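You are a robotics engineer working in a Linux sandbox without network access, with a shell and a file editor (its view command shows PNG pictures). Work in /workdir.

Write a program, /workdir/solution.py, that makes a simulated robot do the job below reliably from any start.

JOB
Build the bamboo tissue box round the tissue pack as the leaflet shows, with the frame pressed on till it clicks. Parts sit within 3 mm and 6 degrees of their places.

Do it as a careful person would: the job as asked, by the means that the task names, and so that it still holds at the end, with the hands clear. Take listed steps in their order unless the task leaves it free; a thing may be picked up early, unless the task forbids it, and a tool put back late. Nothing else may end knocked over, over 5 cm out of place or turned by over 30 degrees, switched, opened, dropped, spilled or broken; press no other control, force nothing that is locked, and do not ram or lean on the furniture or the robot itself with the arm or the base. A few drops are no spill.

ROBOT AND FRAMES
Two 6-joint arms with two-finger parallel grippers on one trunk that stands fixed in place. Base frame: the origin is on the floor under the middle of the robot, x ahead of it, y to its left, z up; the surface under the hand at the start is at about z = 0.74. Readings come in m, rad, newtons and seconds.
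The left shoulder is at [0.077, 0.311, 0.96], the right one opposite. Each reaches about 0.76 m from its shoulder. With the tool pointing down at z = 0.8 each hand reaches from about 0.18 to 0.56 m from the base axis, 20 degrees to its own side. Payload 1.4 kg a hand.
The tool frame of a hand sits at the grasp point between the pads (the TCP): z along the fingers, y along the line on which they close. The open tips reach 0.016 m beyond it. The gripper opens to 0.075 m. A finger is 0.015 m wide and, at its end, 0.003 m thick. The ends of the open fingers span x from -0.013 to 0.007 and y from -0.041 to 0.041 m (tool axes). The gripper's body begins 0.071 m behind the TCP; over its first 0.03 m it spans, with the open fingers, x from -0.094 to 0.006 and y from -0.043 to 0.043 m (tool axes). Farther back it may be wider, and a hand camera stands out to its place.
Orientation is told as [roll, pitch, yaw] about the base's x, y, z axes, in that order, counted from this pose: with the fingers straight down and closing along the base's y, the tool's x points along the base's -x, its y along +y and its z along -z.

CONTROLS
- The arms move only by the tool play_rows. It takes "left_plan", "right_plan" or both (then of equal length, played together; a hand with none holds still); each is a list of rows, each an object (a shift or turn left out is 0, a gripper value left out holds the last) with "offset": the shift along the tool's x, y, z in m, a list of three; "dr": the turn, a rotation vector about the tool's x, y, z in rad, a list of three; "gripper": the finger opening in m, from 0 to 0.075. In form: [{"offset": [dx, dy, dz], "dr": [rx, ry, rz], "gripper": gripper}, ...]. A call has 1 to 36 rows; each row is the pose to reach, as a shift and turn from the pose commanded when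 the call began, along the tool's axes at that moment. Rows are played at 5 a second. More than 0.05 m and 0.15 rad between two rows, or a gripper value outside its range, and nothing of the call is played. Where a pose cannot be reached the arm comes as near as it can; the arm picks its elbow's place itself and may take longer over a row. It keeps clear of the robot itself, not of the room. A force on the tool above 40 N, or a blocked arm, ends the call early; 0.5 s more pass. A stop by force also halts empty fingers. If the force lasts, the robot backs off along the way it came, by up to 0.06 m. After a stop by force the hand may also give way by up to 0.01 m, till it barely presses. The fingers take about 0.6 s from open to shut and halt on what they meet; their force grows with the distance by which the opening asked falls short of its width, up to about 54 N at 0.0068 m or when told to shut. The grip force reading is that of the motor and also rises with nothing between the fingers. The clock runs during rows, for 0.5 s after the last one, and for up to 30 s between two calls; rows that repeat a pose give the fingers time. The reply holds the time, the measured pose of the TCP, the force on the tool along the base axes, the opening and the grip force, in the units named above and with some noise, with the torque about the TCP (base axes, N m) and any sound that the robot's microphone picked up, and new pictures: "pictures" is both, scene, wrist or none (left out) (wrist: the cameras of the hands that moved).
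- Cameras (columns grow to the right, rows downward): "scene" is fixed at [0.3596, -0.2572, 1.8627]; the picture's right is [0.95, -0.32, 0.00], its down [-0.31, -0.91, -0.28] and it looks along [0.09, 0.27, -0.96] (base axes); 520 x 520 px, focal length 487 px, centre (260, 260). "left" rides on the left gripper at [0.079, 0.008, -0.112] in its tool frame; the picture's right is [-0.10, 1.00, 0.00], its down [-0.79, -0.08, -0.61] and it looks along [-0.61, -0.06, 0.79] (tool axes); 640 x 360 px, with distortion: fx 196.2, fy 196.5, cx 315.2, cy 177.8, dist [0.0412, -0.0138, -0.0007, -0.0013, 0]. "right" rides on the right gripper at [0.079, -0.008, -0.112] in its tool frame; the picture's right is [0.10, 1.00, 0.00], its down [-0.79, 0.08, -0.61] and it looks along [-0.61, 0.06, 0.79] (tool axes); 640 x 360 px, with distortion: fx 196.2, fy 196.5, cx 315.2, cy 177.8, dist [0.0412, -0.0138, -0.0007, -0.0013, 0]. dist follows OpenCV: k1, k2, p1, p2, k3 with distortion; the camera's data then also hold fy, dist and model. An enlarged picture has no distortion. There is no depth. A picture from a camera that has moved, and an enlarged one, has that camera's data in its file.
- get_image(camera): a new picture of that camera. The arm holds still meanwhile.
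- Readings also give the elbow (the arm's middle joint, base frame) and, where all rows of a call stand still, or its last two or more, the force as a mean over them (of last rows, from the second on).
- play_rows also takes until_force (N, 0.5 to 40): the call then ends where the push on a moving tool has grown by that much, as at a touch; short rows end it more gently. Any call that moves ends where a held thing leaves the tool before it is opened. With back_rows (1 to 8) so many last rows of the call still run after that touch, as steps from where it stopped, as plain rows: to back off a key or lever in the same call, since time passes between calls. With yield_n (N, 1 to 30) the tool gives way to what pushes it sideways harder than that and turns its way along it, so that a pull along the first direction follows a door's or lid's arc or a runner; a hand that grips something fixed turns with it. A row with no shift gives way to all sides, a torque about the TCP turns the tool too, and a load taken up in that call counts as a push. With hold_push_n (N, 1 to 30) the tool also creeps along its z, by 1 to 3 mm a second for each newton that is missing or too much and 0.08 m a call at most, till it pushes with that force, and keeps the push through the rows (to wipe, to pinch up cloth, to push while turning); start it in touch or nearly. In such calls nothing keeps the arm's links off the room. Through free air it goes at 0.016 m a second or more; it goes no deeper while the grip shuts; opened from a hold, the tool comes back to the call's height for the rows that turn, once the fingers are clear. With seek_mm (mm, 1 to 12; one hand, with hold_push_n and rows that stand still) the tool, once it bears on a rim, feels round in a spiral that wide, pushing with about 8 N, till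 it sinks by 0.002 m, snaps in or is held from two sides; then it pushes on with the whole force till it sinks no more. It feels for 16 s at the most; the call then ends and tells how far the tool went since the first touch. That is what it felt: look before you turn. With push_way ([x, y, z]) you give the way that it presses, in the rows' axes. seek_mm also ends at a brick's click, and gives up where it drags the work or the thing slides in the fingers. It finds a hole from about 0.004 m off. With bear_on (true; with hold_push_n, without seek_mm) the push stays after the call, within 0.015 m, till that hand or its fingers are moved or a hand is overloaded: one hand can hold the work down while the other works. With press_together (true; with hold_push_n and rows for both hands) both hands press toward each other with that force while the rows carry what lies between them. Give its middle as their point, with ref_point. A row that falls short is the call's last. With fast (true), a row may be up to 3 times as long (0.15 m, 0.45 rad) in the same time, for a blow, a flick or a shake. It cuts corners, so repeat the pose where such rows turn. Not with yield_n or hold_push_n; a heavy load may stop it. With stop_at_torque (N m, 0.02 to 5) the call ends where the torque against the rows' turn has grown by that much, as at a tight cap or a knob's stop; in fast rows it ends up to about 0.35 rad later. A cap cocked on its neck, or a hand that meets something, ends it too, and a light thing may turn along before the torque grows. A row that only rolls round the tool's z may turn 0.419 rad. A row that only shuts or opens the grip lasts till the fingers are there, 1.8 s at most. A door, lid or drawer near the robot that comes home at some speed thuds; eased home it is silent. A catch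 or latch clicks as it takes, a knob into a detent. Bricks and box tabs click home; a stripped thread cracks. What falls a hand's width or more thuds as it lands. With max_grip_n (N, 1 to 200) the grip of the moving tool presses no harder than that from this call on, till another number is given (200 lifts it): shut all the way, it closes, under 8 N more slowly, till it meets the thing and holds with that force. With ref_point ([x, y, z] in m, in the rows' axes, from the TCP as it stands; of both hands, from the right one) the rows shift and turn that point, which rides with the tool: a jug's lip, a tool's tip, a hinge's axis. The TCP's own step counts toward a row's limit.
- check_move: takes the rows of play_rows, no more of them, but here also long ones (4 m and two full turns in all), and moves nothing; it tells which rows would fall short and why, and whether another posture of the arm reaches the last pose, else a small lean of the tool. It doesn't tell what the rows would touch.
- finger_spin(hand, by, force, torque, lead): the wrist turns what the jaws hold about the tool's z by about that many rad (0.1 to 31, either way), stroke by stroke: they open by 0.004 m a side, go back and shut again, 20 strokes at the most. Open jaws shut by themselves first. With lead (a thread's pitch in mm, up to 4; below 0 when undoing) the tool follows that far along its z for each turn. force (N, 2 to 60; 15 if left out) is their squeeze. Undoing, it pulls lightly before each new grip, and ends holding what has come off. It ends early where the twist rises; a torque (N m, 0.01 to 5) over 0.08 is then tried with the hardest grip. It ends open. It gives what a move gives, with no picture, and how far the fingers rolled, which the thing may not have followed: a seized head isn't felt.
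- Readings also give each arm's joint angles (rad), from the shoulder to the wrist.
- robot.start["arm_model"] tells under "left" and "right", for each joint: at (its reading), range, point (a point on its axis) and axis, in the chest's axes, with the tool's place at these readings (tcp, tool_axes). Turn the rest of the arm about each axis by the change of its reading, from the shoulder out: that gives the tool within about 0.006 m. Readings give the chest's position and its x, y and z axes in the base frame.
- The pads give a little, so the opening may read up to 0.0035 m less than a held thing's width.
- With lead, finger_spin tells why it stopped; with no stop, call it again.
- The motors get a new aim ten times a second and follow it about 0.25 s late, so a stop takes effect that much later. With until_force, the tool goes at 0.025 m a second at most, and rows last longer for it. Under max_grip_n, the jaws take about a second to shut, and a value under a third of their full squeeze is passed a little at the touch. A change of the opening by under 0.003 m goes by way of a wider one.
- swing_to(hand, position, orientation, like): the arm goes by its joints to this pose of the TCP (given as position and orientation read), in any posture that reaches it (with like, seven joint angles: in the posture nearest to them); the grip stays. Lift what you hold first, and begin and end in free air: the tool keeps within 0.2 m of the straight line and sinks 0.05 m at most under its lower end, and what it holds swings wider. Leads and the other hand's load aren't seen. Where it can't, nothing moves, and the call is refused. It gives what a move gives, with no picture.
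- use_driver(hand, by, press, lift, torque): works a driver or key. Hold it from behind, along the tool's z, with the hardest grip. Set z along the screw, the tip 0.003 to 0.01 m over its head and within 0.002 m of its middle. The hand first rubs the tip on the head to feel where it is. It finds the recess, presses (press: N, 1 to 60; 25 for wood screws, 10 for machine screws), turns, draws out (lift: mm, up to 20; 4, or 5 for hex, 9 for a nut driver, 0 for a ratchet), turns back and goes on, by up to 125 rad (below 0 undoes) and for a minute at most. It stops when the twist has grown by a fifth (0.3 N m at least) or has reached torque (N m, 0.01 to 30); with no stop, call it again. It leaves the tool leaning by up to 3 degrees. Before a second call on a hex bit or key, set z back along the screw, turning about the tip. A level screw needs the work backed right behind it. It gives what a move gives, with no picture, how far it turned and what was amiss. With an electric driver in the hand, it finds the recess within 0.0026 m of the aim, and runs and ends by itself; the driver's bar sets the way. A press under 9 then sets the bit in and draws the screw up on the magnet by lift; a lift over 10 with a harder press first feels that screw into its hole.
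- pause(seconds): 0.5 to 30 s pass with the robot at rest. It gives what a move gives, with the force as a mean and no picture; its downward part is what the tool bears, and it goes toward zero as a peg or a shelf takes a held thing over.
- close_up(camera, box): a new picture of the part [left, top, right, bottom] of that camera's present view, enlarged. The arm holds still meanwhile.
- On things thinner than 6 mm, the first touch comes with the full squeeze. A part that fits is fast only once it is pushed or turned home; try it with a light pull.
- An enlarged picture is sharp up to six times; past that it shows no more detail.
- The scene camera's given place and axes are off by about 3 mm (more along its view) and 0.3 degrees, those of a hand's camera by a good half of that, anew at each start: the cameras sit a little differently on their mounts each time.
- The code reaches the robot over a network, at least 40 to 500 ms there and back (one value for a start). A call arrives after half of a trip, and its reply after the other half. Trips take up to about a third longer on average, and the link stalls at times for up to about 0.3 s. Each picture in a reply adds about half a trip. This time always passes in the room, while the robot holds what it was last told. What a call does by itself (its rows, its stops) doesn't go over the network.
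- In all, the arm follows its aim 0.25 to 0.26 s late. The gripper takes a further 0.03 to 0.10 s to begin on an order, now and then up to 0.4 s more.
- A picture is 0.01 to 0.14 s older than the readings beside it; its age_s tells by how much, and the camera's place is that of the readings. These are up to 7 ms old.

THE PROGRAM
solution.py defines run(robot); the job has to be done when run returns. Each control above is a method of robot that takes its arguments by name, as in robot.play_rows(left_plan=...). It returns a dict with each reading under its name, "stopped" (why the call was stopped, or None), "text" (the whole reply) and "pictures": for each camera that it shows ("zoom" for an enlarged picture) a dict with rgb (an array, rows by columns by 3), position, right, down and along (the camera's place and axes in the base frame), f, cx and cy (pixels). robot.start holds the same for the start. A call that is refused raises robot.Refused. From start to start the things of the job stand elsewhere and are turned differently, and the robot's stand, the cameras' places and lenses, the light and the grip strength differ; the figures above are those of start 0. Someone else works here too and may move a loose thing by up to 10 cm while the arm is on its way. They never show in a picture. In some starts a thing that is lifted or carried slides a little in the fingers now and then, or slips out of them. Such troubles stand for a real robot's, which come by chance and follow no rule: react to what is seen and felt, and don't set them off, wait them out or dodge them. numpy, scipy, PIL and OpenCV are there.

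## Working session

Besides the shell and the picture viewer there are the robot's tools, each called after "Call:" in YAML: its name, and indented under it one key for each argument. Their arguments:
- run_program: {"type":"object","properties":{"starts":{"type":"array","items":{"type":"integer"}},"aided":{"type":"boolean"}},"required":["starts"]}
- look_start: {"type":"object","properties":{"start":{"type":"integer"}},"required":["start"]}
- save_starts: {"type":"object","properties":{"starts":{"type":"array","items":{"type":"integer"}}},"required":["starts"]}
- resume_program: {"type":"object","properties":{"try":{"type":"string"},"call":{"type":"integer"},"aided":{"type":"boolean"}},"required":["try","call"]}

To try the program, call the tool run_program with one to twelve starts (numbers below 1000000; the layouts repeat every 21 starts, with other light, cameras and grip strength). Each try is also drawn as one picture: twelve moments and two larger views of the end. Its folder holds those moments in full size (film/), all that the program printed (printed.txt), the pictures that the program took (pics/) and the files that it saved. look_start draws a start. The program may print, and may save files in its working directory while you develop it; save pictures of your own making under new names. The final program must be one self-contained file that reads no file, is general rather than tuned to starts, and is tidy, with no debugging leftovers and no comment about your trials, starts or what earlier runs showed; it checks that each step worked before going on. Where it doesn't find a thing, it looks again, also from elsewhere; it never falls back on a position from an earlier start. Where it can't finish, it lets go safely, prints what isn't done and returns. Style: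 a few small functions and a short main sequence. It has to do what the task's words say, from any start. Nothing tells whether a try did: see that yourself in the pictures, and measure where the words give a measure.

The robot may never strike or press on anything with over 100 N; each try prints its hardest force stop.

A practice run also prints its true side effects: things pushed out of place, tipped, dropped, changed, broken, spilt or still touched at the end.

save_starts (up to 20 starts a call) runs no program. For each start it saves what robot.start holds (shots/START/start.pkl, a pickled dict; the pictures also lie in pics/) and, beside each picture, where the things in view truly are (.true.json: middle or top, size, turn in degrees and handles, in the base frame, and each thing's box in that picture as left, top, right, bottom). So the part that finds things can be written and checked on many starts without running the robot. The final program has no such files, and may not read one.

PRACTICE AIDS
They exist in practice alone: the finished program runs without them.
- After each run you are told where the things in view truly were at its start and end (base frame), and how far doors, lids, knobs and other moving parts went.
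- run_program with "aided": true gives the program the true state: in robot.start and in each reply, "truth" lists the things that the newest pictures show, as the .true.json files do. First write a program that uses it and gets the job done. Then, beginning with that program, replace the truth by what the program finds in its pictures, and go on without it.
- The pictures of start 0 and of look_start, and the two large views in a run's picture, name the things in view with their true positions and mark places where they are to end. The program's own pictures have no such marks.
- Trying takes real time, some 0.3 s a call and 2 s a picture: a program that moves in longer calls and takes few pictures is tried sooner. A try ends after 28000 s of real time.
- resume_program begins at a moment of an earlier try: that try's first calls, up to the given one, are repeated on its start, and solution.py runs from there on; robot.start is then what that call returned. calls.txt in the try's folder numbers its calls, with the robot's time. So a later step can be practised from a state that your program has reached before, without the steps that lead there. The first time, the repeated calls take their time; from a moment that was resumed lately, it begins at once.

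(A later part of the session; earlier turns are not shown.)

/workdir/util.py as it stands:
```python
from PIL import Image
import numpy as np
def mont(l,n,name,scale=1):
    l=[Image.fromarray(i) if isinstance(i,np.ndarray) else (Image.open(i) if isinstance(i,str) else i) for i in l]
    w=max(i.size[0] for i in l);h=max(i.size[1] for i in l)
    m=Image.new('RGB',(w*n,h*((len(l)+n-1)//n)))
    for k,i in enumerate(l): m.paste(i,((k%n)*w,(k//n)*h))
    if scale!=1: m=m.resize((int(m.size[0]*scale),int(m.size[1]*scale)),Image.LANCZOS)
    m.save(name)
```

Call:
run_program:
  starts: [6,18,17,11,1]
  aided: true

```text
start 6: the program ran to its end; ended at 817 s after 452 calls; force stops 0; side effects: none; picture: runs/015_start6/film.png
truly, at the start (base frame, m): floor board middle [0.368, -0.034, 0.751], turned -152.0 degrees; grooved post middle [0.444, 0.27, 0.794], turned -103.0 degrees; grooved post middle [0.431, 0.217, 0.794], turned -13.0 degrees; grooved post middle [0.419, 0.163, 0.794], turned -13.0 degrees; grooved post middle [0.406, 0.11, 0.794], turned 77.0 degrees; short panel middle [0.412, -0.275, 0.783], turned -76.0 degrees; short panel middle [0.453, -0.265, 0.783], turned -76.0 degrees; long panel middle [0.493, -0.255, 0.783], turned -76.0 degrees; long panel middle [0.534, -0.245, 0.783], turned -76.0 degrees; tissue pack middle [0.645, 0.097, 0.765], turned 43.0 degrees; press plate middle [0.604, 0.245, 0.745], turned -12.0 degrees; slotted lid middle [0.623, -0.041, 0.747], turned -22.0 degrees; box frame middle [0.423, -0.499, 0.746], turned -74.0 degrees; panel rack middle [0.473, -0.26, 0.75], turned -76.0 degrees; post stand middle [0.425, 0.19, 0.749], turned -103.0 degrees
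truly, at the end (base frame, m): floor board middle [0.305, 0.006, 0.751], turned -135.0 degrees; grooved post middle [0.225, -0.004, 0.792], turned 133.0 degrees; grooved post middle [0.316, 0.086, 0.792], turned 45.0 degrees; grooved post middle [0.385, 0.017, 0.792], turned -45.0 degrees; grooved post middle [0.294, -0.074, 0.792], turned -135.0 degrees; short panel middle [0.26, -0.04, 0.793], turned 135.0 degrees; short panel middle [0.351, 0.051, 0.793], turned 135.0 degrees; long panel middle [0.34, -0.029, 0.793], turned 45.0 degrees; long panel middle [0.271, 0.04, 0.793], turned 45.0 degrees; tissue pack middle [0.304, 0.005, 0.781], turned 45.0 degrees; press plate middle [0.304, 0.005, 0.811], turned 45.0 degrees; slotted lid middle [0.305, 0.006, 0.844], turned 45.0 degrees; box frame middle [0.305, 0.006, 0.837], turned 45.0 degrees

start 18: the program ran to its end; ended at 1566 s after 881 calls; force stops 2, the hardest at 40 N; side effects: none; picture: runs/015_start18/film.png
truly, at the start (base frame, m): floor board middle [0.46, 0.102, 0.751], turned 74.0 degrees; grooved post middle [0.496, 0.41, 0.794], turned -87.0 degrees; grooved post middle [0.499, 0.355, 0.794], turned 3.0 degrees; grooved post middle [0.502, 0.3, 0.794], turned 3.0 degrees; grooved post middle [0.506, 0.245, 0.794], turned 93.0 degrees; short panel middle [0.452, -0.095, 0.783], turned -90.0 degrees; short panel middle [0.494, -0.095, 0.783], turned -90.0 degrees; long panel middle [0.536, -0.095, 0.783], turned -90.0 degrees; long panel middle [0.578, -0.095, 0.783], turned -90.0 degrees; tissue pack middle [0.683, 0.308, 0.765], turned -18.0 degrees; press plate middle [0.609, 0.494, 0.745], turned 78.0 degrees; slotted lid middle [0.664, 0.148, 0.747],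 turned 69.0 degrees; box frame middle [0.582, -0.296, 0.746], turned 143.0 degrees; panel rack middle [0.515, -0.095, 0.75], turned -90.0 degrees; post stand middle [0.501, 0.328, 0.749], turned -87.0 degrees
truly, at the end (base frame, m): floor board middle [0.304, 0.007, 0.751], turned 45.0 degrees; grooved post middle [0.292, -0.072, 0.792], turned -136.0 degrees; grooved post middle [0.384, 0.018, 0.792], turned -46.0 degrees; grooved post middle [0.315, 0.087, 0.792], turned 46.0 degrees; grooved post middle [0.224, -0.003, 0.792], turned 134.0 degrees; short panel middle [0.259, -0.037, 0.793], turned 135.0 degrees; short panel middle [0.35, 0.053, 0.793], turned 135.0 degrees; long panel middle [0.339, -0.027, 0.793], turned -135.0 degrees; long panel middle [0.271, 0.042, 0.793], turned -135.0 degrees; tissue pack middle [0.305, 0.008, 0.781], turned -136.0 degrees; press plate middle [0.304, 0.008, 0.811], turned 45.0 degrees; slotted lid middle [0.707, 0.391, 0.747], turned 79.0 degrees; box frame middle [0.304, 0.007, 0.837], turned -136.0 degrees; post stand middle [0.501, 0.328, 0.749], turned -86.0 degrees; leaflet middle [0.894, 0.07, 0.873], turned -89.0 degrees
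uments)
  File "solution.py", line 1440, in fit
    move = self.fetch(body, lambda: self.open_places(kind))
  File "solution.py", line 1421, in fetch
    drag(body, pull)
    ~~~~^^^^^^^^^^^^
  File "solution.py", line 1344, in drag
    approach(arm, body, hold, 0.0)
    ~~~~~~~~^^^^^^^^^^^^^^^^^^^^^^
  File "solution.py", line 1228, in approach
    must_see(arm, body.base or body, least=400)
    ~~~~~~~~^^^^^^^^^^^^^^^^^^^^^^^^^^^^^^^^^^^
  File "solution.py", line 1222, in must_see
    raise Trouble(f"the {bodies[0].kind} is not where it was")
<run_path>.Trouble: the lid is not where it was

start 17: the program ran to its end; ended at 1411 s after 698 calls; force stops 0; side effects: none; picture: runs/015_start17/film.png
truly, at the start (base frame, m): floor board middle [0.619, -0.023, 0.751], turned 118.0 degrees; grooved post middle [0.457, 0.354, 0.794], turned -110.0 degrees; grooved post middle [0.439, 0.302, 0.794], turned -20.0 degrees; grooved post middle [0.42, 0.25, 0.794], turned -20.0 degrees; grooved post middle [0.402, 0.198, 0.794], turned 70.0 degrees; short panel middle [0.451, -0.218, 0.783], turned -94.0 degrees; short panel middle [0.492, -0.221, 0.783], turned -94.0 degrees; long panel middle [0.534, -0.224, 0.783], turned -94.0 degrees; long panel middle [0.576, -0.228, 0.783], turned -94.0 degrees; tissue pack middle [0.565, 0.184, 0.765], turned 135.0 degrees; press plate middle [0.678, 0.44, 0.745], turned -180.0 degrees; slotted lid middle [0.71, 0.16, 0.747], turned 93.0 degrees; box frame middle [0.477, -0.422, 0.746], turned 19.0 degrees; panel rack middle [0.513, -0.223, 0.75], turned -94.0 degrees; post stand middle [0.429, 0.276, 0.749], turned -110.0 degrees
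truly, at the end (base frame, m): floor board middle [0.303, 0.008, 0.751], turned 45.0 degrees; grooved post middle [0.223, -0.002, 0.792], turned 136.0 degrees; grooved post middle [0.293, -0.071, 0.792], turned -135.0 degrees; grooved post middle [0.313, 0.089, 0.792], turned 45.0 degrees; short panel middle [0.347, 0.055, 0.793], turned -44.0 degrees; short panel middle [0.258, -0.036, 0.793], turned -45.0 degrees; long panel middle [0.269, 0.043, 0.793], turned 45.0 degrees; long panel middle [0.339, -0.026, 0.793], turned 45.0 degrees; tissue pack middle [0.304, 0.008, 0.781], turned 45.0 degrees; press plate middle [0.305, 0.006, 0.811], turned 46.0 degrees; slotted lid middle [0.705, 0.274, 0.747], turned 94.0 degrees; box frame middle [0.303, 0.008, 0.837], turned 45.0 degrees; leaflet middle [0.912, 0.069, 0.873], turned -89.0 degrees; post stand middle [0.429, 0.276, 0.749], turned -109.0 degrees
uments)
  File "solution.py", line 1440, in fit
    move = self.fetch(body, lambda: self.open_places(kind))
  File "solution.py", line 1421, in fetch
    drag(body, pull)
    ~~~~^^^^^^^^^^^^
  File "solution.py", line 1344, in drag
    approach(arm, body, hold, 0.0)
    ~~~~~~~~^^^^^^^^^^^^^^^^^^^^^^
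  File "solution.py", line 1228, in approach
    must_see(arm, body.base or body, least=400)
    ~~~~~~~~^^^^^^^^^^^^^^^^^^^^^^^^^^^^^^^^^^^
  File "solution.py", line 1222, in must_see
    raise Trouble(f"the {bodies[0].kind} is not where it was")
<run_path>.Trouble: the lid is not where it was

start 11: the program ran to its end; ended at 43 s after 13 calls; force stops 0; side effects: none; picture: runs/015_start11/film.png
truly, at the start (base frame, m): floor board middle [0.372, 0.042, 0.751], turned 107.0 degrees; grooved post middle [0.398, 0.44, 0.794], turned -95.0 degrees; grooved post middle [0.393, 0.385, 0.794], turned -5.0 degrees; grooved post middle [0.388, 0.33, 0.794], turned -5.0 degrees; grooved post middle [0.384, 0.275, 0.794], turned 85.0 degrees; short panel middle [0.501, -0.084, 0.783], turned -85.0 degrees; short panel middle [0.543, -0.08, 0.783], turned -85.0 degrees; long panel middle [0.584, -0.076, 0.783], turned -85.0 degrees; long panel middle [0.626, -0.073, 0.783], turned -85.0 degrees; tissue pack middle [0.527, 0.404, 0.765], turned -11.0 degrees; press plate middle [0.686, 0.436, 0.745], turned 125.0 degrees; slotted lid middle [0.557, 0.188, 0.747], turned -13.0 degrees; box frame middle [0.607, -0.268, 0.746], turned -162.0 degrees; post stand middle [0.391, 0.357, 0.749], turned -95.0 degrees; panel rack middle [0.564, -0.078, 0.75], turned -85.0 degrees
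truly, at the end (base frame, m): floor board middle [0.372, 0.042, 0.751], turned 107.0 degrees; grooved post middle [0.398, 0.44, 0.794], turned -95.0 degrees; grooved post middle [0.393, 0.385, 0.794], turned -5.0 degrees; grooved post middle [0.388, 0.33, 0.794], turned -5.0 degrees; grooved post middle [0.384, 0.275, 0.794], turned 85.0 degrees; short panel middle [0.501, -0.084, 0.783], turned -85.0 degrees; short panel middle [0.543, -0.08, 0.783], turned -85.0 degrees; long panel middle [0.584, -0.076, 0.783], turned -85.0 degrees; long panel middle [0.626, -0.073, 0.783], turned -85.0 degrees; tissue pack middle [0.527, 0.404, 0.765], turned -11.0 degrees; press plate middle [0.686, 0.436, 0.745], turned 125.0 degrees; slotted lid middle [0.557, 0.188, 0.747], turned -13.0 degrees; box frame middle [0.607, -0.268, 0.746], turned -162.0 degrees; post stand middle [0.391, 0.357, 0.749], turned -95.0 degrees
Traceback (most recent call last):
  File "solution.py", line 1516, in run
    try: _run(Rec(robot))
         ~~~~^^^^^^^^^^^^
  File "solution.py", line 1458, in run
    B=Builder(robot); B.take_stock(); B.calibrate(); B.attempt(B.lay_board); board=B.board
                      ~~~~~~~~~~~~^^
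  File "solution.py", line 1387, in take_stock
    raise Trouble("not found: " + ", ".join(missing))
<run_path>.Trouble: not found: stand

start 1: the program ran to its end; ended at 797 s after 321 calls; force stops 0; side effects: kit weight is still touched; picture: runs/015_start1/film.png
truly, at the start (base frame, m): floor board middle [0.604, -0.033, 0.751], turned 111.0 degrees; grooved post middle [0.478, 0.292, 0.794], turned -102.0 degrees; grooved post middle [0.466, 0.238, 0.794], turned -12.0 degrees; grooved post middle [0.455, 0.184, 0.794], turned -12.0 degrees; grooved post middle [0.443, 0.13, 0.794], turned 78.0 degrees; short panel middle [0.412, -0.225, 0.783], turned -88.0 degrees; short panel middle [0.454, -0.224, 0.783], turned -88.0 degrees; long panel middle [0.496, -0.222, 0.783], turned -88.0 degrees; long panel middle [0.538, -0.22, 0.783], turned -88.0 degrees; tissue pack middle [0.737, -0.093, 0.765], turned 89.0 degrees; press plate middle [0.749, 0.349, 0.745], turned -169.0 degrees; slotted lid middle [0.708, 0.226, 0.747], turned 93.0 degrees; box frame middle [0.583, -0.405, 0.746], turned -85.0 degrees; panel rack middle [0.475, -0.223, 0.75], turned -88.0 degrees; post stand middle [0.461, 0.211, 0.749], turned -102.0 degrees
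truly, at the end (base frame, m): floor board middle [0.3, 0.0, 0.751], turned 45.0 degrees; grooved post middle [0.22, -0.01, 0.792], turned 135.0 degrees; grooved post middle [0.38, 0.011, 0.792], turned -45.0 degrees; grooved post middle [0.29, -0.08, 0.792], turned -135.0 degrees; grooved post middle [0.311, 0.081, 0.792], turned 45.0 degrees; short panel middle [0.412, -0.225, 0.783], turned -88.0 degrees; short panel middle [0.454, -0.224, 0.783], turned -88.0 degrees; long panel middle [0.496, -0.222, 0.783], turned -88.0 degrees; long panel middle [0.538, -0.22, 0.783], turned -88.0 degrees; tissue pack middle [0.299, -0.001, 0.781], turned 45.0 degrees; press plate middle [0.3, 0.002, 0.817], turned 45.0 degrees; slotted lid middle [0.708, 0.226, 0.747], turned 93.0 degrees; box frame middle [0.583, -0.405, 0.746], turned -85.0 degrees; post stand middle [0.46, 0.211, 0.749], turned -102.0 degrees; panel rack middle [0.475, -0.223, 0.75], turned -88.0 degrees
~~~^^^^^^^^^^^^
  File "solution.py", line 1447, in attempt
    return step(*arguments)
  File "solution.py", line 1441, in fit
    seat(self.use(move.arm), move.place, self.board)
    ~~~~^^^^^^^^^^^^^^^^^^^^^^^^^^^^^^^^^^^^^^^^^^^^
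  File "solution.py", line 1333, in seat
    lower_in(arm, base, place)
    ~~~~~~~~^^^^^^^^^^^^^^^^^^
  File "solution.py", line 1317, in lower_in
    must_see(arm, base, body)
    ~~~~~~~~^^^^^^^^^^^^^^^^^
  File "solution.py", line 1222, in must_see
    raise Trouble(f"the {bodies[0].kind} is not where it was")
<run_path>.Trouble: the board is not where it was
```

```bash
cd /workdir; grep -E "fingers|=====|tried|down|SEATED|press|FRAME|heard|TROUBLE|PULL|^real" runs/015_start6/out.txt | sed -e 's/  */ /g' | cut -c1-170
```

```text
fingers left 0.63 [-1.36 -0.42 1.61] [-0.5 -0.2 0. -0.1 -0. -0.1]
fingers right 0.76 [-1.58 -1.21 3.05] [ 0.3 -0.1 -0.3 -0. 0. 0. ]
===== pack
 tried [-1.8 0.5 0.1] grip [-1.5 -0. -0.7 -0.1 -0.2 -0. ]
 down -1 top -1.4 off [0. 0. 0.] [-0.9 -0.1 -1.6 -0.3 -0. 0.1] [0.7 0.5 1.9]
 down -2 top -1.7 off [0. 0. 0.] [-0.9 -0.1 -1.9 -0.3 -0. 0.1] [-0.8 -1.6 2.1]
SEATED pack True [-0.9 -0.2 -1.2 -0. -0.5 0.1]
===== post
 tried [-0.2 0.4 0. ] grip [-0.8 -0.1 0.6 0.1 -0.3 -0. ]
 down 3 top 4.4 off [0. 0. 0.] [ 0.1 0.2 4.4 -0. 0.2 0. ] [1.1 0.2 0. ]
 down -2 top 0.1 off [0. 0. 0.] [ 0.1 0.2 0.1 -0. 0.2 0. ] [ 1.3 -0.6 4.8]
SEATED post True [-0.2 -0. 0.5 -0.7 0.2 -0. ]
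===== post
 tried [-0.1 0.1 0.1] grip [-0.7 0.5 0. -0.5 -0.3 -0. ]
 down 3 top 3.6 off [0. 0. 0.] [-1.3 0.2 3.6 0.2 0.1 0.1] [-0.2 -0.9 1. ]
 down -2 top -0.5 off [0. 0. 0.] [-0.9 0.4 -0.5 0.2 0.2 0. ] [ 1. -1.3 1.4]
SEATED post True [ 0.9 -0.6 -1. -0.3 -0.4 0.6]
===== post
 tried [ 0.9 -0.1 -0.1] grip [-0.4 -0.3 0.4 0.3 -0.1 -0. ]
 down 3 top 3.9 off [0. 0. 0.] [-0.3 0. 3.9 0. -0.1 0. ] [-0.3 0.3 0.7]
 down -2 top -0.7 off [0. 0. 0.] [-0.1 -0.1 -0.7 0. -0.1 0. ] [-0.6 0.7 4.1]
SEATED post True [ 0.7 -0.3 -0.7 -0. -0.2 -0.1]
===== post
 tried [ 0. -0. 0.2] grip [ 0. 0.6 -0.6 -0.4 -0.3 0.1]
 down 3 top 6.5 off [0. 0. 0.] [-0.7 -0.9 6.4 -0.2 -0.1 -0. ] [-0.6 -0.4 0.6]
 tried [-0.8 -0.6 -0.1] grip [ 0. 0.6 -0.6 -0.4 -0.3 0.1]
 down 3 top 4.1 off [-0.3 0.3 -0. ] [-0.6 -1. 4. -0.2 0.1 -0.1] [0.3 0.2 1.1]
 down -2 top 1.2 off [-0.3 0.3 -0. ] [-0.9 -0.9 1.1 -0.2 0.1 -0.1] [ 0.7 -1. 6.4]
SEATED post True [ 0. 0.1 -0.3 0.3 -0.1 0.1]
===== plate
 tried [-0.3 0.4 0.1] grip [-0.2 0. -0.1 -0.1 -0.2 -0.2]
 down -2 top -0.0 off [0. 0. 0.] [ 0.1 0.4 -0.1 -0. -0. 0. ] [ 0.5 -0.8 4.4]
 down -2 top -0.0 off [0. 0. 0.] [ 0.1 0.4 -0.1 -0. -0. 0. ] [ 0.06 -0.52 3.87]
SEATED plate True [-0.6 0. -0.1 0. -0. -0.2]
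===== short
 tried [0.7 0.4 0.1] grip [ 0.1 -0.2 0.8 0.2 -0. -0.1]
 down 69 top 68.9 off [0. 0. 0.] [ 0.2 -0.2 68.9 -0. -0. -0.1] [-0.9 -0.3 0. ]
 down -2 top -0.3 off [0. 0. 0.] [-0.1 1.2 -0.3 0.1 0. -0.2] [-0.2 0.6 9. ]
SEATED short True [-0.5 1. 0.7 -0.3 -0.2 -0.2]
===== short
 tried [ 0.1 1.5 -0.1] grip [-0.3 -0.2 0.4 0.1 -0.1 -0.1]
 down 69 top 68.6 off [0. 0. 0.] [ 0.1 0.9 68.5 -0.1 -0.1 -0.1] [1.3 1.9 0.3]
 down -2 top -0.4 off [0. 0. 0.] [ 0.1 0.2 -0.5 -0.2 -0.1 0. ] [0.7 1.8 2.2]
SEATED short True [-0.1 0.9 0.3 -0.2 -0. 0. ]
===== long
 tried [-0.5 0.1 0. ] grip [-0.1 -0.1 -0. 0.1 0.1 -0.2]
 down 69 top 69.8 off [0. 0. 0.] [-0. 0.2 69.7 -0.2 0.1 0. ] [-0.5 0.3 1. ]
 down -2 top 0.0 off [0. 0. 0.] [-0.3 -0.5 -0.1 -0.2 0.1 0. ] [0.7 0.3 6.4]
SEATED long True [-0.1 -0.2 0.2 0.1 -0.1 -0.1]
===== long
 tried [-0.2 0.5 -0. ] grip [-1.2 -0.2 -2. 0.2 -0.2 -0.2]
 down 69 top 71.1 off [0. 0. 0.] [ 0.1 0.3 70.9 0.1 -0.2 -0. ] [-0.4 0.2 -0.5]
 down -2 top 0.0 off [0. 0. 0.] [-0.3 -0. -0. 0.1 -0. 0.1] [-0.1 0.2 6.1]
SEATED long True [-0.2 -0.7 -0.4 -0. 0. 0. ]
===== frame
 tried [-0.4 0.3 -0. ] grip [ 0.9 -0. 0. -0.1 0.6 0.2]
 down 3 top 3.0 off [0. 0. 0.] [ 0.1 0.8 2.6 -0.2 -0.2 -0. ] [-0.7 -0.8 0. ]
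 #370 t687.2 play_ r n2 {'until_force': 15} [0.2667, 0.0463, 0.8507] F [-0.4, 0.6, 3.2] gap 0.0202 58.1 ['heard: snap']
 down -2 top -0.7 off [0. 0. 0.] [-0.1 0.5 -1. -0.1 -0.2 -0.1] [-0.4 0.6 3.2]
SEATED frame True [ 0.2 1.2 0.5 -0.2 0.2 0.1]
 press 0 None [-1.1 -0.4 -0.2 0. 0. 0.3] [-0.27 -0.28 0.78] heard: snap
 press 0.003 None [-1.4 -0.5 -0.9 -0.1 -0.2 0.3] [0.76 2.07 6.26] heard: snap
 press 0.006 None [-0.5 -1.3 -1.5 -0.2 -0.4 0.3] [-0.06 2.98 11.88] heard: snap
 press 0.009 None [-0.9 -1.3 -2.3 -0.4 -0.6 0.3] [-0.86 1.04 14.45] heard: snap
 press 0.012 None [-0.8 -1.3 -3. -0.4 -0.9 0.4] [-1.96 2.26 20.73] heard: snap
 press 0.015 None [-1. -2.2 -3.8 -0.4 -0.9 0.4] [-2.87 1.68 23.45] heard: snap
 press 0.018 None [-1.3 -2.9 -5.2 -0.6 -1. 0.2] [-4.59 -0.29 26.75] heard: snap
 press 0.021 None [-1.6 -3.6 -6.7 -1.1 -1.1 0.2] [-4.55 -0.33 27.64] heard: snap
FRAME [ 0. -0.2 3. 0.1 0.1 0. ]
 press 0 None [-1.2 -0.2 0. -0.4 -0. 0.1] [-0.2 0.19 0.85] heard: snap
 press 0.003 None [-1.3 -0.1 -0.6 -0.5 -0.2 0. ] [1. 2.56 7.69] heard: snap
 press 0.006 None [-1.2 -0.6 -1.5 -0.6 -0.6 -0. ] [-0.26 2.51 12.96] heard: snap
 press 0.009 None [-1.5 -0.6 -1.8 -0.7 -0.5 -0. ] [-2.12 0.91 15.31] heard: snap
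 press 0.012 None [-1. -1.1 -2.9 -0.7 -0.7 -0. ] [-2.95 2.13 22.5 ] heard: snap
 press 0.015 None [-1.8 -1.6 -3.9 -1. -0.9 -0. ] [-3.48 1.33 24.84] heard: snap
 press 0.018 None [-2.4 -2.9 -5.9 -1.4 -0.8 -0. ] [-4.67 0.67 26.88] heard: snap
 press 0.021 None [-2.5 -3.6 -7.5 -1.5 -0.6 -0. ] [-4.65 1.66 27.9 ] heard: snap
FRAME [ 0. 0.4 3. -0.4 0.2 -0.2]
===== lid
 tried [0. 0.1 0.1] grip [ 0.4 -0.1 0.2 0. 0.1 0. ]
 down 0 top 0.9 off [0. 0. 0.] [-0. 0.6 0.7 -0.2 0. 0.3] [1.5 1.1 2.1]
 down -2 top 0.6 off [0. 0. 0.] [-0.1 0.5 0.4 -0.2 0. 0.3] [0.1 0.7 2.9]
SEATED lid True [-0.2 0.6 0.9 -0.3 -0. 0.1]
real 1292 cpu 143
```

View /workdir/runs/015_start6/film.png

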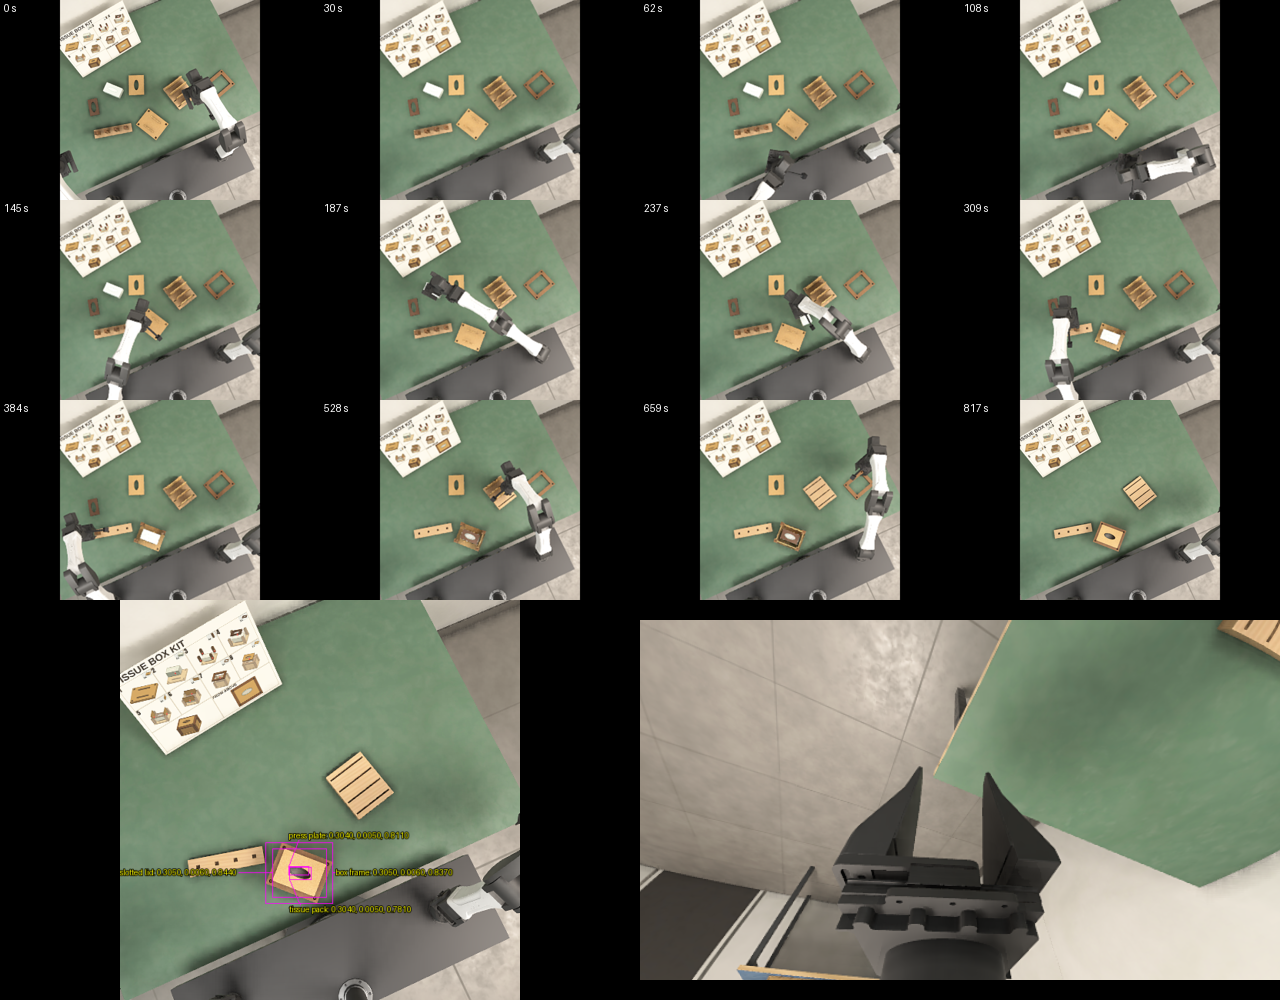

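```bash
cd /workdir && for s in 18 17 1; do echo "#### $s"; grep -E "fingers|=====|down|SEATED|FRAME|heard|TROUBLE|PULL|PLAN|^real|stopped" runs/015_start$s/out.txt | grep -v "press " | sed -e 's/  */ /g' -e 's/off \[0. 0. 0.\]//' -e 's/np.float64//g' -e 's/array//g'| cut -c1-130 | awk '/^ down/{printf "%s/%s ", $2,$4; next}{print}' ; done
```

```text
#### 18
fingers left 0.69 [-1.09 -1.12 -2.66] [-0.3 -0.1 0.3 -0. 0.1 -0. ]
fingers right 0.75 [ 0.7 1.31 -1.82] [ 0.1 -0.3 0.5 -0.1 -0. -0.1]
PLAN board ('left', 0.0, ([ 0. , 33. , 32.4]), 0.0) None
 #64 t168.9 play_ l n5 {'until_force': 8} [0.2735, 0.0161, 0.7786] F [1.3, -0.4, 1.6] gap 0.0051 52.0 ["stopped in row 5 (left han
===== pack
PLAN pack ('left', 0.49, ([-5.8 , 0. , 38.12]), 0.7) None
-1/0.2 -2/-0.1 SEATED pack True [-0.3 0.2 -0.6 0.1 0. -0.5]
===== post
PLAN post ('left', 0.0, ([ 0. , 0. , 63.6]), 0.0) None
3/4.4 -2/0.5 SEATED post True [-0.3 -0.1 0.4 -0.6 0.3 0.1]
===== post
PLAN post ('left', 0.0, ([ 0. , 0. , 63.6]), 0.0) None
3/3.6 -2/-0.4 SEATED post True [ 0.2 -0.5 0.1 -0.5 -0.2 -0. ]
===== post
PLAN post ('left', 0.0, ([ 0. , 0. , 63.6]), 0.0) None
3/2.1 -2/-0.8 SEATED post True [ 1.2 -0.1 -1.7 -0.1 -0. -0. ]
===== post
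PLAN post ('left', 0.0, ([ 0. , 0. , 63.6]), 0.0) None
3/3.3 -2/-1.1 SEATED post True [-0.5 0.6 -0.6 0.1 -0.2 -0.2]
===== plate
PLAN plate ('left', 0.5, ([-4.7, 21. , 18.2]), 0.55) None
TROUBLE the plate is not where it was
===== plate
PLAN plate ('left', 0.3, ([-4.7, 0. , 18.2]), 0.55) None
-2/-0.3 -2/-0.2 SEATED plate True [ 1. 0.2 -0.5 -0.3 0. -0.1]
===== short
PLAN short ('right', 0.0, ([ 0. , 0. , 76.6]), 0.0) None
69/70.5 -2/-0.7 SEATED short True [ 0.7 -0.5 1.1 -0.2 -0. 0. ]
===== short
PLAN short ('right', 0.0, ([ 0. , 0. , 76.6]), 0.0) None
69/68.8 -2/0.7 SEATED short True [ 0.6 -0.9 0.3 0.4 -0.1 0.1]
===== long
PLAN long ('right', 0.16, ([ 3.5, -0. , 77.9]), 0.4) None
69/70.8 -2/0.4 SEATED long True [ 0. 0.3 0. 0.1 -0.1 -0.1]
===== long
PLAN long None ('right', (0.64), ([ 3.5 , 0. , 77.32]), 0.4)
8/10.5 -2/0.0 SEATED long True [-0.6 0.7 -2.4 0.2 -0.1 0.1]
PLAN long ('right', 0.0, ([ 0. , 0. , 76.6]), 0.0) None
69/70.7 -2/1.2 SEATED long True [ 0.4 -0.7 -0.2 0.1 0.3 0.1]
===== frame
PLAN frame ('right', 0.04, ([ -1.79, -49.5 , 18.08]), 0.2) None
3/3.4  #379 t745.5 play_ r n2 {'until_force': 15} [0.3357, -0.0218, 0.8533] F [2.4, 3.0, 10.8] gap 0.02 52.3 ['heard: snap']
-2/-0.2 SEATED frame True [ 0.2 0.7 -0.4 -0.4 0.3 -0.2]
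FRAME [-0.2 0. 2.9 0. -0. -0.1]
FRAME [-0.2 0.3 3. -0.1 -0.1 -0.2]
===== lid
PLAN lid None None
PULL left [ 4.66 17.39 0. ] 0.55
 #423 t827.6 play_ l n7 {'until_force': 12} [0.6516, 0.075, 0.776] F [-9.4, 3.4, -4.9] gap 0.0 38.4 ["stopped in row 7 (left hand)
TROUBLE the fingers met something above the lid
 #424 t829.2 play_ l n1 [0.6623, 0.0705, 0.781] F [-5.1, 1.4, -3.2] gap 0.0524 0.1 ['stops so far: 1, the hardest at 40 N', 'stopp
===== lid
PLAN lid None None
PULL left [ 4.66 17.39 0. ] 0.55
PLAN lid None None
PULL left [ 4.66 17.39 0. ] 0.55
PLAN lid None None
PULL left [ 4.66 17.39 0. ] 0.55
PLAN lid None None
PULL left [ 4.66 17.39 0. ] 0.55
PLAN lid None None
PULL left [ 4.66 17.39 0. ] 0.55
PLAN lid None None
PULL left [ 4.66 17.39 0. ] 0.55
PLAN lid None None
PULL left [ 4.66 17.39 0. ] 0.55
PLAN lid None None
PULL left [ 4.66 17.39 0. ] 0.55
PLAN lid None None
PULL left [ 4.66 17.39 0. ] 0.55
PLAN lid None None
PULL left [ 4.66 17.39 0. ] 0.55
PLAN lid None None
PULL left [ 4.66 17.39 0. ] 0.55
PLAN lid None None
PULL left [ 4.66 17.39 0. ] 0.55
TROUBLE the lid is out of reach
===== lid
PLAN lid None None
PULL left [-4.66 17.39 0. ] 0.75
PLAN lid None None
PULL left [ 4.66 17.39 0. ] 0.55
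 #596 t1105.2 play_ l n5 {'until_force': 20} [0.6805, 0.1967, 0.7679] F [-3.7, 0.8, -2.4] gap 0.0 0.0 ['stops so far: 2, the harde
PLAN lid None None
PULL left [ 0. 18. 0.] 0.55
PLAN lid None None
PULL left [-4.66 17.39 0. ] 0.75
PLAN lid None None
PULL left [ 0. 18. 0.] 0.55
PLAN lid None None
PULL left [-9. 15.59 0. ] 0.75
PLAN lid None None
PULL left [-4.66 17.39 0. ] 0.75
PLAN lid None None
PULL left [-4.66 17.39 0. ] 0.75
PLAN lid None None
PULL left [ 0. 18. 0.] 0.55
PLAN lid None None
PULL left [-9. 15.59 0. ] 0.75
PLAN lid None None
PULL left [-4.66 17.39 0. ] 0.75
PLAN lid None None
PULL left [-4.66 17.39 0. ] 0.75
TROUBLE the lid is out of reach
===== lid
PLAN lid None None
PULL left [-9. 15.59 0. ] 0.75
TROUBLE the lid is not where it was
===== lid
PLAN lid None None
PULL left [-9. 15.59 0. ] 0.75
PLAN lid None None
PULL left [ 4.66 17.39 0. ] 0.55
PLAN lid None None
PULL left [-4.66 17.39 0. ] 0.75
PLAN lid None None
PULL left [-4.66 17.39 0. ] 0.75
PLAN lid None None
PULL left [-4.66 17.39 0. ] 0.75
PLAN lid None None
PULL left [-9. 15.59 0. ] 0.75
PLAN lid None None
PULL left [-4.66 17.39 0. ] 0.75
PLAN lid None None
PULL left [-4.66 17.39 0. ] 0.75
PLAN lid None None
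PULL left [-4.66 17.39 0. ] 0.75
PLAN lid None None
PULL left [-4.66 17.39 0. ] 0.75
PLAN lid None None
PULL left [-4.66 17.39 0. ] 0.75
PLAN lid None None
PULL left [-9. 15.59 0. ] 0.75
TROUBLE the lid is out of reach
===== lid
PLAN lid None None
PULL left [-9. 15.59 0. ] 0.75
TROUBLE the lid is not where it was
real 2475 cpu 268
#### 17
fingers left 0.69 [0.89 1.48 2.47] [-0.1 -0.4 -0. 0. -0. -0. ]
fingers right 0.83 [-0.88 0.57 -2.2 ] [-0.3 -0.1 -0. -0. 0.1 -0.1]
PLAN board ('left', 0.58, ([ -5.8 , -33. , 32.92]), 0.7) None
 #64 t187.6 play_ l n5 {'until_force': 8} [0.2787, 0.0303, 0.7772] F [2.5, -0.7, 0.6] gap 0.005 52.7 ["stopped in row 5 (left hand
===== pack
PLAN pack ('left', 0.04, ([-1.79, 0. , 38.58]), 0.2) None
-1/0.6 -2/-0.4 SEATED pack True [ 0.1 -1.1 -1.3 0. -0.5 -0.4]
===== post
PLAN post ('left', 0.0, ([ 0. , 0. , 63.6]), 0.0) None
3/4.3 -2/0.1 SEATED post True [ 0.4 -0.7 -0.1 -0.2 0.7 0.2]
===== post
PLAN post ('left', 0.0, ([ 0. , 0. , 63.6]), 0.0) None
3/3.3 -2/-1.2 SEATED post True [ 0.8 -0.3 -2.2 0.1 0.6 -0. ]
===== post
PLAN post ('left', 0.0, ([ 0. , 0. , 63.6]), 0.0) None
3/3.9 -2/0.1 SEATED post True [-0.8 0.2 0.3 0.5 0.5 0.2]
===== post
PLAN post ('left', 0.0, ([ 0. , 0. , 63.6]), 0.0) None
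3/3.6 -2/1.1 SEATED post True [ 0.9 -0.6 1.7 -0. -0.2 0.3]
===== plate
PLAN plate ('left', 0.49, ([-5.8 , 0. , 17.62]), 0.7) None
-2/-0.1 -2/-0.1 SEATED plate True [ 0.3 3.9 -0. 0.2 0.2 0.3]
===== short
PLAN short ('right', 0.0, ([ 0. , 0. , 76.6]), 0.0) None
69/74.6 69/69.9 -2/0.4 SEATED short True [-0.5 0.8 0.4 -0.4 -0.2 -0.1]
===== short
PLAN short ('right', 0.0, ([ 0. , 0. , 76.6]), 0.0) None
69/70.0 -2/-0.2 SEATED short True [-0.8 0.3 0.9 0.2 0.1 -0.1]
===== long
PLAN long ('right', 0.0, ([ 0. , 0. , 76.6]), 0.0) None
69/71.8 -2/0.6 SEATED long True [-0. 0.1 -0.1 -0.2 0. -0.2]
===== long
PLAN long ('right', 0.4, ([ 0. , 0. , 76.6]), 0.0) None
69/71.4 -2/0.2 SEATED long True [ 0.1 0.3 -0.2 -0.1 -0. -0.1]
===== frame
PLAN frame ('right', 0.0, ([ 0. , 49.5, 17.1]), 0.0) None
3/3.7  #345 t725.2 play_ r n2 {'until_force': 15} [0.2687, 0.0411, 0.8519] F [1.2, 1.4, 3.3] gap 0.0204 53.5 ['heard: snap']
-2/0.7 SEATED frame True [-0.3 -1.4 1.1 -0.1 -0.2 -0.2]
FRAME [ 0.5 0. 3. -0.1 0.1 0.1]
FRAME [ 0.2 -0.4 3.2 0.3 -0. 0. ]
===== lid
PLAN lid None None
PULL left [-19.8 19.8 0. ] 0.75
PLAN lid None None
PULL left [-4.66 17.39 0. ] 0.75
PLAN lid None None
PULL left [ 0. 18. 0.] 0.75
PLAN lid None None
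PULL left [-4.66 17.39 0. ] 0.75
PLAN lid None None
PULL left [-4.66 17.39 0. ] 0.75
PLAN lid None None
PULL left [ 0. 18. 0.] 0.75
PLAN lid None None
PULL left [-4.66 17.39 0. ] 0.75
PLAN lid None None
PULL left [ 0. 18. 0.] 0.75
PLAN lid None None
PULL left [ 0. 18. 0.] 0.75
PLAN lid None None
PULL left [ 0. 18. 0.] 0.75
PLAN lid None None
PULL left [ 0. 18. 0.] 0.75
PLAN lid None None
PULL left [ 0. 18. 0.] 0.75
TROUBLE the lid is out of reach
===== lid
PLAN lid None None
PULL left [ 0. 18. 0.] 0.75
PLAN lid None None
PULL left [-4.66 17.39 0. ] 0.75
PLAN lid None None
PULL left [ 0. 18. 0.] 0.75
PLAN lid None None
PULL left [-4.66 17.39 0. ] 0.75
PLAN lid None None
PULL left [-4.66 17.39 0. ] 0.75
PLAN lid None None
PULL left [-9. 15.59 0. ] 0.75
PLAN lid None None
PULL left [ 0. 18. 0.] 0.55
PLAN lid None None
PULL left [-12.73 12.73 0. ] 0.75
PLAN lid None None
PULL left [ 0. 18. 0.] 0.55
PLAN lid None None
PULL left [-4.66 17.39 0. ] 0.75
PLAN lid None None
PULL left [-4.66 17.39 0. ] 0.75
PLAN lid None None
PULL left [-4.66 17.39 0. ] 0.75
TROUBLE the lid is out of reach
===== lid
PLAN lid None None
PULL left [-9. 15.59 0. ] 0.75
TROUBLE the lid is not where it was
===== lid
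PLAN lid None None
PULL left [-9. 15.59 0. ] 0.75
TROUBLE the lid is not where it was
===== lid
PLAN lid None None
PULL left [-9. 15.59 0. ] 0.75
TROUBLE the lid is not where it was
===== lid
PLAN lid None None
PULL left [-9. 15.59 0. ] 0.75
TROUBLE the lid is not where it was
real 2193 cpu 205
#### 1
fingers left 0.7 [ 0.57 -3.36 -0.64] [ 0.1 0.5 0.1 0. -0. 0. ]
fingers right 0.81 [-1.6 1.42 0.09] [ 0. -0.1 -0.1 0. -0. -0. ]
PLAN board ('left', 0.55, ([ -5.8 , -33. , 32.92]), 0.7) None
 #64 t194.0 play_ l n5 {'until_force': 8} [0.2793, 0.0169, 0.7753] F [3.8, -0.5, 3.6] gap 0.005 51.2 ["stopped in row 5 (left hand
===== pack
PLAN pack None None
PULL right [-78. 0. 0.] 1.02
PLAN pack None None
PULL right [-56.02 15.01 0. ] 0.6
PLAN pack ('right', 1.12, ([-10.54, -0. , 37.53]), 0.8) ('right', 1.12, ([-10.54, -0. , 37.53]), 0.8)
PLAN pack ('right', 0.0, ([ 0. , 0. , 37.6]), 0.0) None
-1/-0.8 -2/-1.0 SEATED pack True [ 1.1 0.3 -1.3 -0.2 0.5 0.2]
===== post
PLAN post ('left', 0.0, ([ 0. , 0. , 63.6]), 0.0) None
3/3.6 -2/-0.4 SEATED post True [-0.2 -0.4 -0.7 0.3 0.7 0.1]
===== post
PLAN post ('left', 0.0, ([ 0. , 0. , 63.6]), 0.0) None
3/4.4 -2/-0.3 SEATED post True [ 0.4 0.3 -0.5 0.6 0.1 -0.2]
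===== post
PLAN post ('left', 0.0, ([ 0. , 0. , 63.6]), 0.0) None
3/3.3 -2/-0.3 SEATED post True [-0.3 -0.1 0.8 0.6 0.4 -0.4]
===== post
PLAN post ('left', 0.0, ([ 0. , 0. , 63.6]), 0.0) None
3/4.1 -2/0.4 SEATED post True [-0.1 -0.9 -0.3 -0.5 0.2 -0. ]
===== plate
PLAN plate ('left', (1.27), ([-21.46, 0. , 17.03]), 0.8) ('left', 1.02, ([-36.46, 0. , 17.03]), 0.8)
 #258 t614.5 play_ l n5 {'until_force': 8} [0.3862, 0.3999, 0.7619] F [0.3, 0.0, 2.5] gap 0.055 50.9 ["stopped in row 5 (left hand
PLAN plate ('left', 0.0, ([ 0. , 0. , 17.1]), 0.0) None
TROUBLE the board is not where it was
===== plate
TROUBLE the board is not where it was
===== plate
TROUBLE the board is not where it was
===== plate
TROUBLE the board is not where it was
===== plate
TROUBLE the board is not where it was
===== plate
TROUBLE the board is not where it was
real 1271 cpu 142
```

```bash
cd /workdir && sed -n '/===== plate/,/TROUBLE/p' runs/015_start1/out.txt | grep -E "look|tried|TROUBLE" | sed 's/  */ /g' | cut -c1-260; echo; sed -n '/===== plate/,/SEATED/p' runs/015_start17/out.txt | sed 's/  */ /g' | cut -c1-260; ls runs/015_start11
```

```text
 look057 l tool [ 0. 0.7 -2.2 -0. 0.3 0.1] | plate 0.93/64 [ 0.1 -0.3 0. -0. 0. -0.1]
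 look058 l tool [ 0.1 0.8 1.7 -0.3 -0. -0.1] | plate 0.94/94 [-0.2 0.1 0. 0. 0. 0. ]
 look059 l tool [-0.2 -0.6 -1. 0.1 0.4 -0.1] | plate 0.67/64 [0.5 0.2 0.7 0.1 0.1 0.3] || inhand true [-15.9 -2.5 32.7] est [-17.5 0.1 33.5] tilt 0
 look060 l tool [-1.4 -0.4 0.9 0.2 -0.6 -0.2] | plate 0.84/78 [ 0.4 0.1 0.6 0.1 -0. 0.2] || inhand true [-17.5 -4.2 34.6] est [-17.3 0.1 33.5] tilt 0
 look061 l tool [-0.1 0.5 -0.4 -0.1 -0. 0. ] | plate 0.96/107 [ 0.5 0.6 0. -0. -0. 0.1]
 look062 l tool [ 0.7 -0.6 1.1 -0.1 -0.1 0.3] | plate 0.96/127 [ 0.7 -0.3 0. 0. -0. 0.2]
 look063 l tool [ 0.5 -0.6 0.4 -0.1 0.1 -0.1] | plate 0.96/158 [-0.6 0.4 0. 0. -0. 0.1]
 look064 l tool [-0.5 1.2 0.8 0.1 0.2 -0.1] | plate 0.91/148 [ 0.4 0.1 0.7 -0.3 0.3 -0. ] || inhand true [-1.9 -4.1 14. ] est [-0.4 0.1 12.7] tilt 0
 look065 l tool [ 0.3 -0.9 -1.7 0.1 0. 0.1] | board 0.97/73 [ 0.1 0.4 0. -0. -0. -0.2] | plate 0.68/118 [-0.3 -0.4 0.6 -0.1 0.2 0.1] || inhand true [-1. 1.1 12.9] est [-0.4 0.1 12.8] tilt 1
 look066 l tool [ 0.2 0.2 -0.3 0.1 -0.1 0. ] | board 0.96/73 [-0. -0.1 -0. -0. 0. -0. ] | plate 0.50/119 [-0.3 -0.4 0.6 0.3 -0.2 0.1] || inhand true [-0.9 1.2 12.8] est [-0.5 0.1 12.8] tilt 1
TROUBLE the board is not where it was
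 look067 l tool [-0.1 -0.2 -0.3 0.1 -0.1 -0.1] | board 0.96/74 [ 0.1 -0.1 0. 0. -0. -0. ] | plate 0.70/117 [-0.3 -0.4 0.5 -0.1 0.2 0.1] || inhand true [-0.8 1.5 13.1] est [-0.4 0.1 12.9] tilt 1
 look068 l tool [-0.5 -0.4 -0. -0. 0. -0.1] | board 0.96/73 [ 0.2 0.2 0. -0. 0. 0. ] | plate 0.49/120 [-0.3 -0.4 0.6 0.2 -0.2 0.1] || inhand true [-1. 1.5 13. ] est [-0.5 0.1 12.8] tilt 1
TROUBLE the board is not where it was
 look069 l tool [-0.4 -0.4 0. -0. 0. -0.1] | board 0.97/73 [ 0.2 0.1 0. 0. 0. -0. ] | plate 0.69/119 [-0.3 -0.4 0.5 -0.1 0.2 0.1] || inhand true [-0.9 0.2 12.4] est [-0.4 0.1 12.9] tilt 1
 look070 l tool [ 0.9 0.4 0.1 0.1 -0.1 0.1] | board 0.98/80 [-0.3 -0.2 0. -0. 0. -0. ] | plate 0.51/119 [-0.3 -0.4 0.6 0.2 -0.2 0.1] || inhand true [-0.2 0.7 12.7] est [-0.5 0.1 12.8] tilt 1
TROUBLE the board is not where it was
 look071 l tool [ 0.1 0.2 -0. 0. -0. 0.1] | board 0.97/72 [ 0. -0.1 0. 0. 0. -0. ] | plate 0.66/118 [-0.3 -0.4 0.5 0. 0.2 0.1] || inhand true [-1.1 0.3 13.1] est [-0.4 0. 12.9] tilt 1
 look072 l tool [-0.3 -0.1 0. 0.1 -0. -0.1] | board 0.96/73 [ 0. 0.1 0. -0. 0. 0.1] | plate 0.47/120 [-0.3 -0.4 0.5 0.1 -0.1 0.1] || inhand true [-1.2 0.7 12.5] est [-0.4 0.1 12.9] tilt 1
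TROUBLE the board is not where it was
 look073 l tool [ 0.3 0.3 0.1 0.1 -0. 0. ] | board 0.97/72 [-0.2 -0.1 0. 0. -0. 0. ] | plate 0.70/118 [-0.3 -0.3 0.5 -0. 0.2 0.1] || inhand true [-0.2 0.9 13. ] est [-0.4 0.1 12.9] tilt 0
 look074 l tool [ 0.1 -0. 0.2 0.1 -0.1 0. ] | board 0.95/72 [-0. 0.1 0. 0. -0. -0. ] | plate 0.49/120 [-0.3 -0.4 0.5 0.2 -0.1 0. ] || inhand true [-1. 0.8 12.2] est [-0.4 0.1 12.9] tilt 1
TROUBLE the board is not where it was
 look075 l tool [-0.2 -0.3 0.2 0. 0.1 -0.1] | board 0.97/73 [ 0. 0.1 0. -0. -0. 0. ] | plate 0.68/118 [-0.3 -0.4 0.5 -0.1 0.2 0.1] || inhand true [-0.7 1.1 13. ] est [-0.4 0.1 12.9] tilt 1
 look076 l tool [ 0.6 0.3 -0.4 0. -0.1 0.2] | board 0.98/80 [-0.1 -0.1 0. 0. -0. -0.1] | plate 0.50/119 [-0.3 -0.4 0.5 0.1 -0.1 0. ] || inhand true [-0.2 1.2 12.5] est [-0.5 0.1 12.9] tilt 1
TROUBLE the board is not where it was

===== plate
PLAN plate ('left', 0.49, array([-5.8 , 0. , 17.62]), 0.7) None
 #195 t425.8 play_ l n26 [0.6756, 0.4431, 0.9032] F [-0.8, -0.6, -0.6] gap 0.075 0.0 
 look046 l tool [ 0.1 0.1 -1. -0.2 -0.2 0.1] | plate 0.92/75 [ 0.3 -0.1 0. 0. 0. 0.1]
 #198 t430.9 play_ l n9 [0.6769, 0.4418, 0.8009] F [0.2, 0.5, 0.4] gap 0.075 0.1 
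 look047 l tool [ 1. 0.6 -0.2 -0.2 0.2 0. ] | plate 0.96/133 [-0.6 -0.5 0. 0. 0. 0. ]
 #201 t435.0 play_ l n3 [0.6732, 0.4415, 0.7891] F [3.2, 1.2, -0.9] gap 0.075 0.1 
 #202 t437.1 play_ l n6 {'until_force': 12} [0.6728, 0.4422, 0.7659] F [-3.4, -1.1, 2.2] gap 0.075 0.1 
 at [-1. 0.1 -2. -0. 0.2 -0.1]
 #203 t438.9 play_ l n1 {'max_grip_n': 200} [0.6737, 0.4425, 0.7663] F [2.3, -0.1, 1.8] gap 0.0548 53.0 
 #204 t440.3 play_ l n2 [0.6725, 0.4411, 0.7701] F [-0.5, -0.6, -0.6] gap 0.0548 52.8 
 look048 l tool [0. 0. 0. 0. 0. 0.] | plate 0.80/100 [ 0.4 -0.1 -0.3 -0. -0.2 0.3] || inhand true [ 1. 7.8 14.5] est [ 2.4 -0.1 12.7] tilt 0
 #207 t450.5 play_ l n35 [0.3004, 0.0057, 0.8517] F [0.5, -0.1, -0.2] gap 0.0548 53.2 
 look049 l tool [-0.6 -1.2 1.5 0.1 -0.7 -0. ] | board 0.85/39 [ 0.3 0.9 0. -0. -0. 0.2] | plate 0.86/74 [-0.3 0. -0.3 -0.2 0.2 0.2] || inhand true [10.3 -3.4 7.1] est [ 2.6 -0.2 12.5] tilt 1
 #210 t455.7 play_ l n6 [0.3027, 0.0064, 0.8293] F [0.6, -0.5, 0.9] gap 0.0548 52.8 
 look050 l tool [-0.4 -0.5 -0.4 -0.1 0.1 -0. ] | board 0.86/32 [ 0.3 0.4 -0. 0. 0. 0.2] | plate 0.63/86 [-0.4 -0.1 -0.5 -0.2 0.3 0.2] || inhand true [ 9.7 -3.7 7.6] est [ 2.6 -0.2 12.8] tilt 0
 #213 t459.7 play_ l n1 [0.3032, 0.0073, 0.8264] F [0.3, -0.3, 0.2] gap 0.0548 53.3 
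 tried [-0.2 0. -0.3] grip [-1.1 -0.2 -0.6 -0.1 -0.2 -0.2]
 #214 t461.1 play_ l n2 [0.3036, 0.0081, 0.8243] F [-2.1, 0.3, 2.2] gap 0.0548 52.8 
 down -2 top -0.1 off [0. 0. 0.] [-1. -0.3 -0.3 -0.1 -0.1 -0.2] [-2.1 0.3 2.2]
 #215 t462.2 play_ l n1 {'until_force': 15} [0.3037, 0.008, 0.8243] F [-0.5, 0.9, 3.0] gap 0.0548 52.9 
 down -2 top -0.1 off [0. 0. 0.] [-1. -0.1 -0.3 -0.1 -0.1 -0.2] [-2.41 0.61 2.31]
 #216 t463.5 play_ l n1 [0.3035, 0.0079, 0.8242] F [-1.8, 1.0, 1.0] gap 0.0747 0.1 
 #217 t465.2 play_ l n4 [0.3032, 0.0084, 0.853] F [-0.9, -0.5, -2.2] gap 0.0747 0.0 
 look051 l tool [-0.1 -0.3 0. 0.1 -0.1 -0. ] | board 0.89/37 [ 0.1 0.2 0. -0. 0. 0.1] | plate 0.64/110 [ 2.6 -2.8 -0. -0. -0.3 0.4]
SEATED plate True [ 0.3 3.9 -0. 0.2 0.2 0.3]
calls.txt
film
film.png
out.txt
pics
printed.txt
scene5.pkl
scene5.png
solution.py
```

```bash
cd /workdir && python3 - <<'E'
from util import *
r='runs/015_start'
mont([r+'1/look066.jpg',r+'17/look047.jpg',r+'17/look048.jpg',r+'17/look050.jpg',r+'17/look051.jpg',r+'11/scene5.png'],2,'pics/m.png',.8)
E
```

```text
(no output)
```

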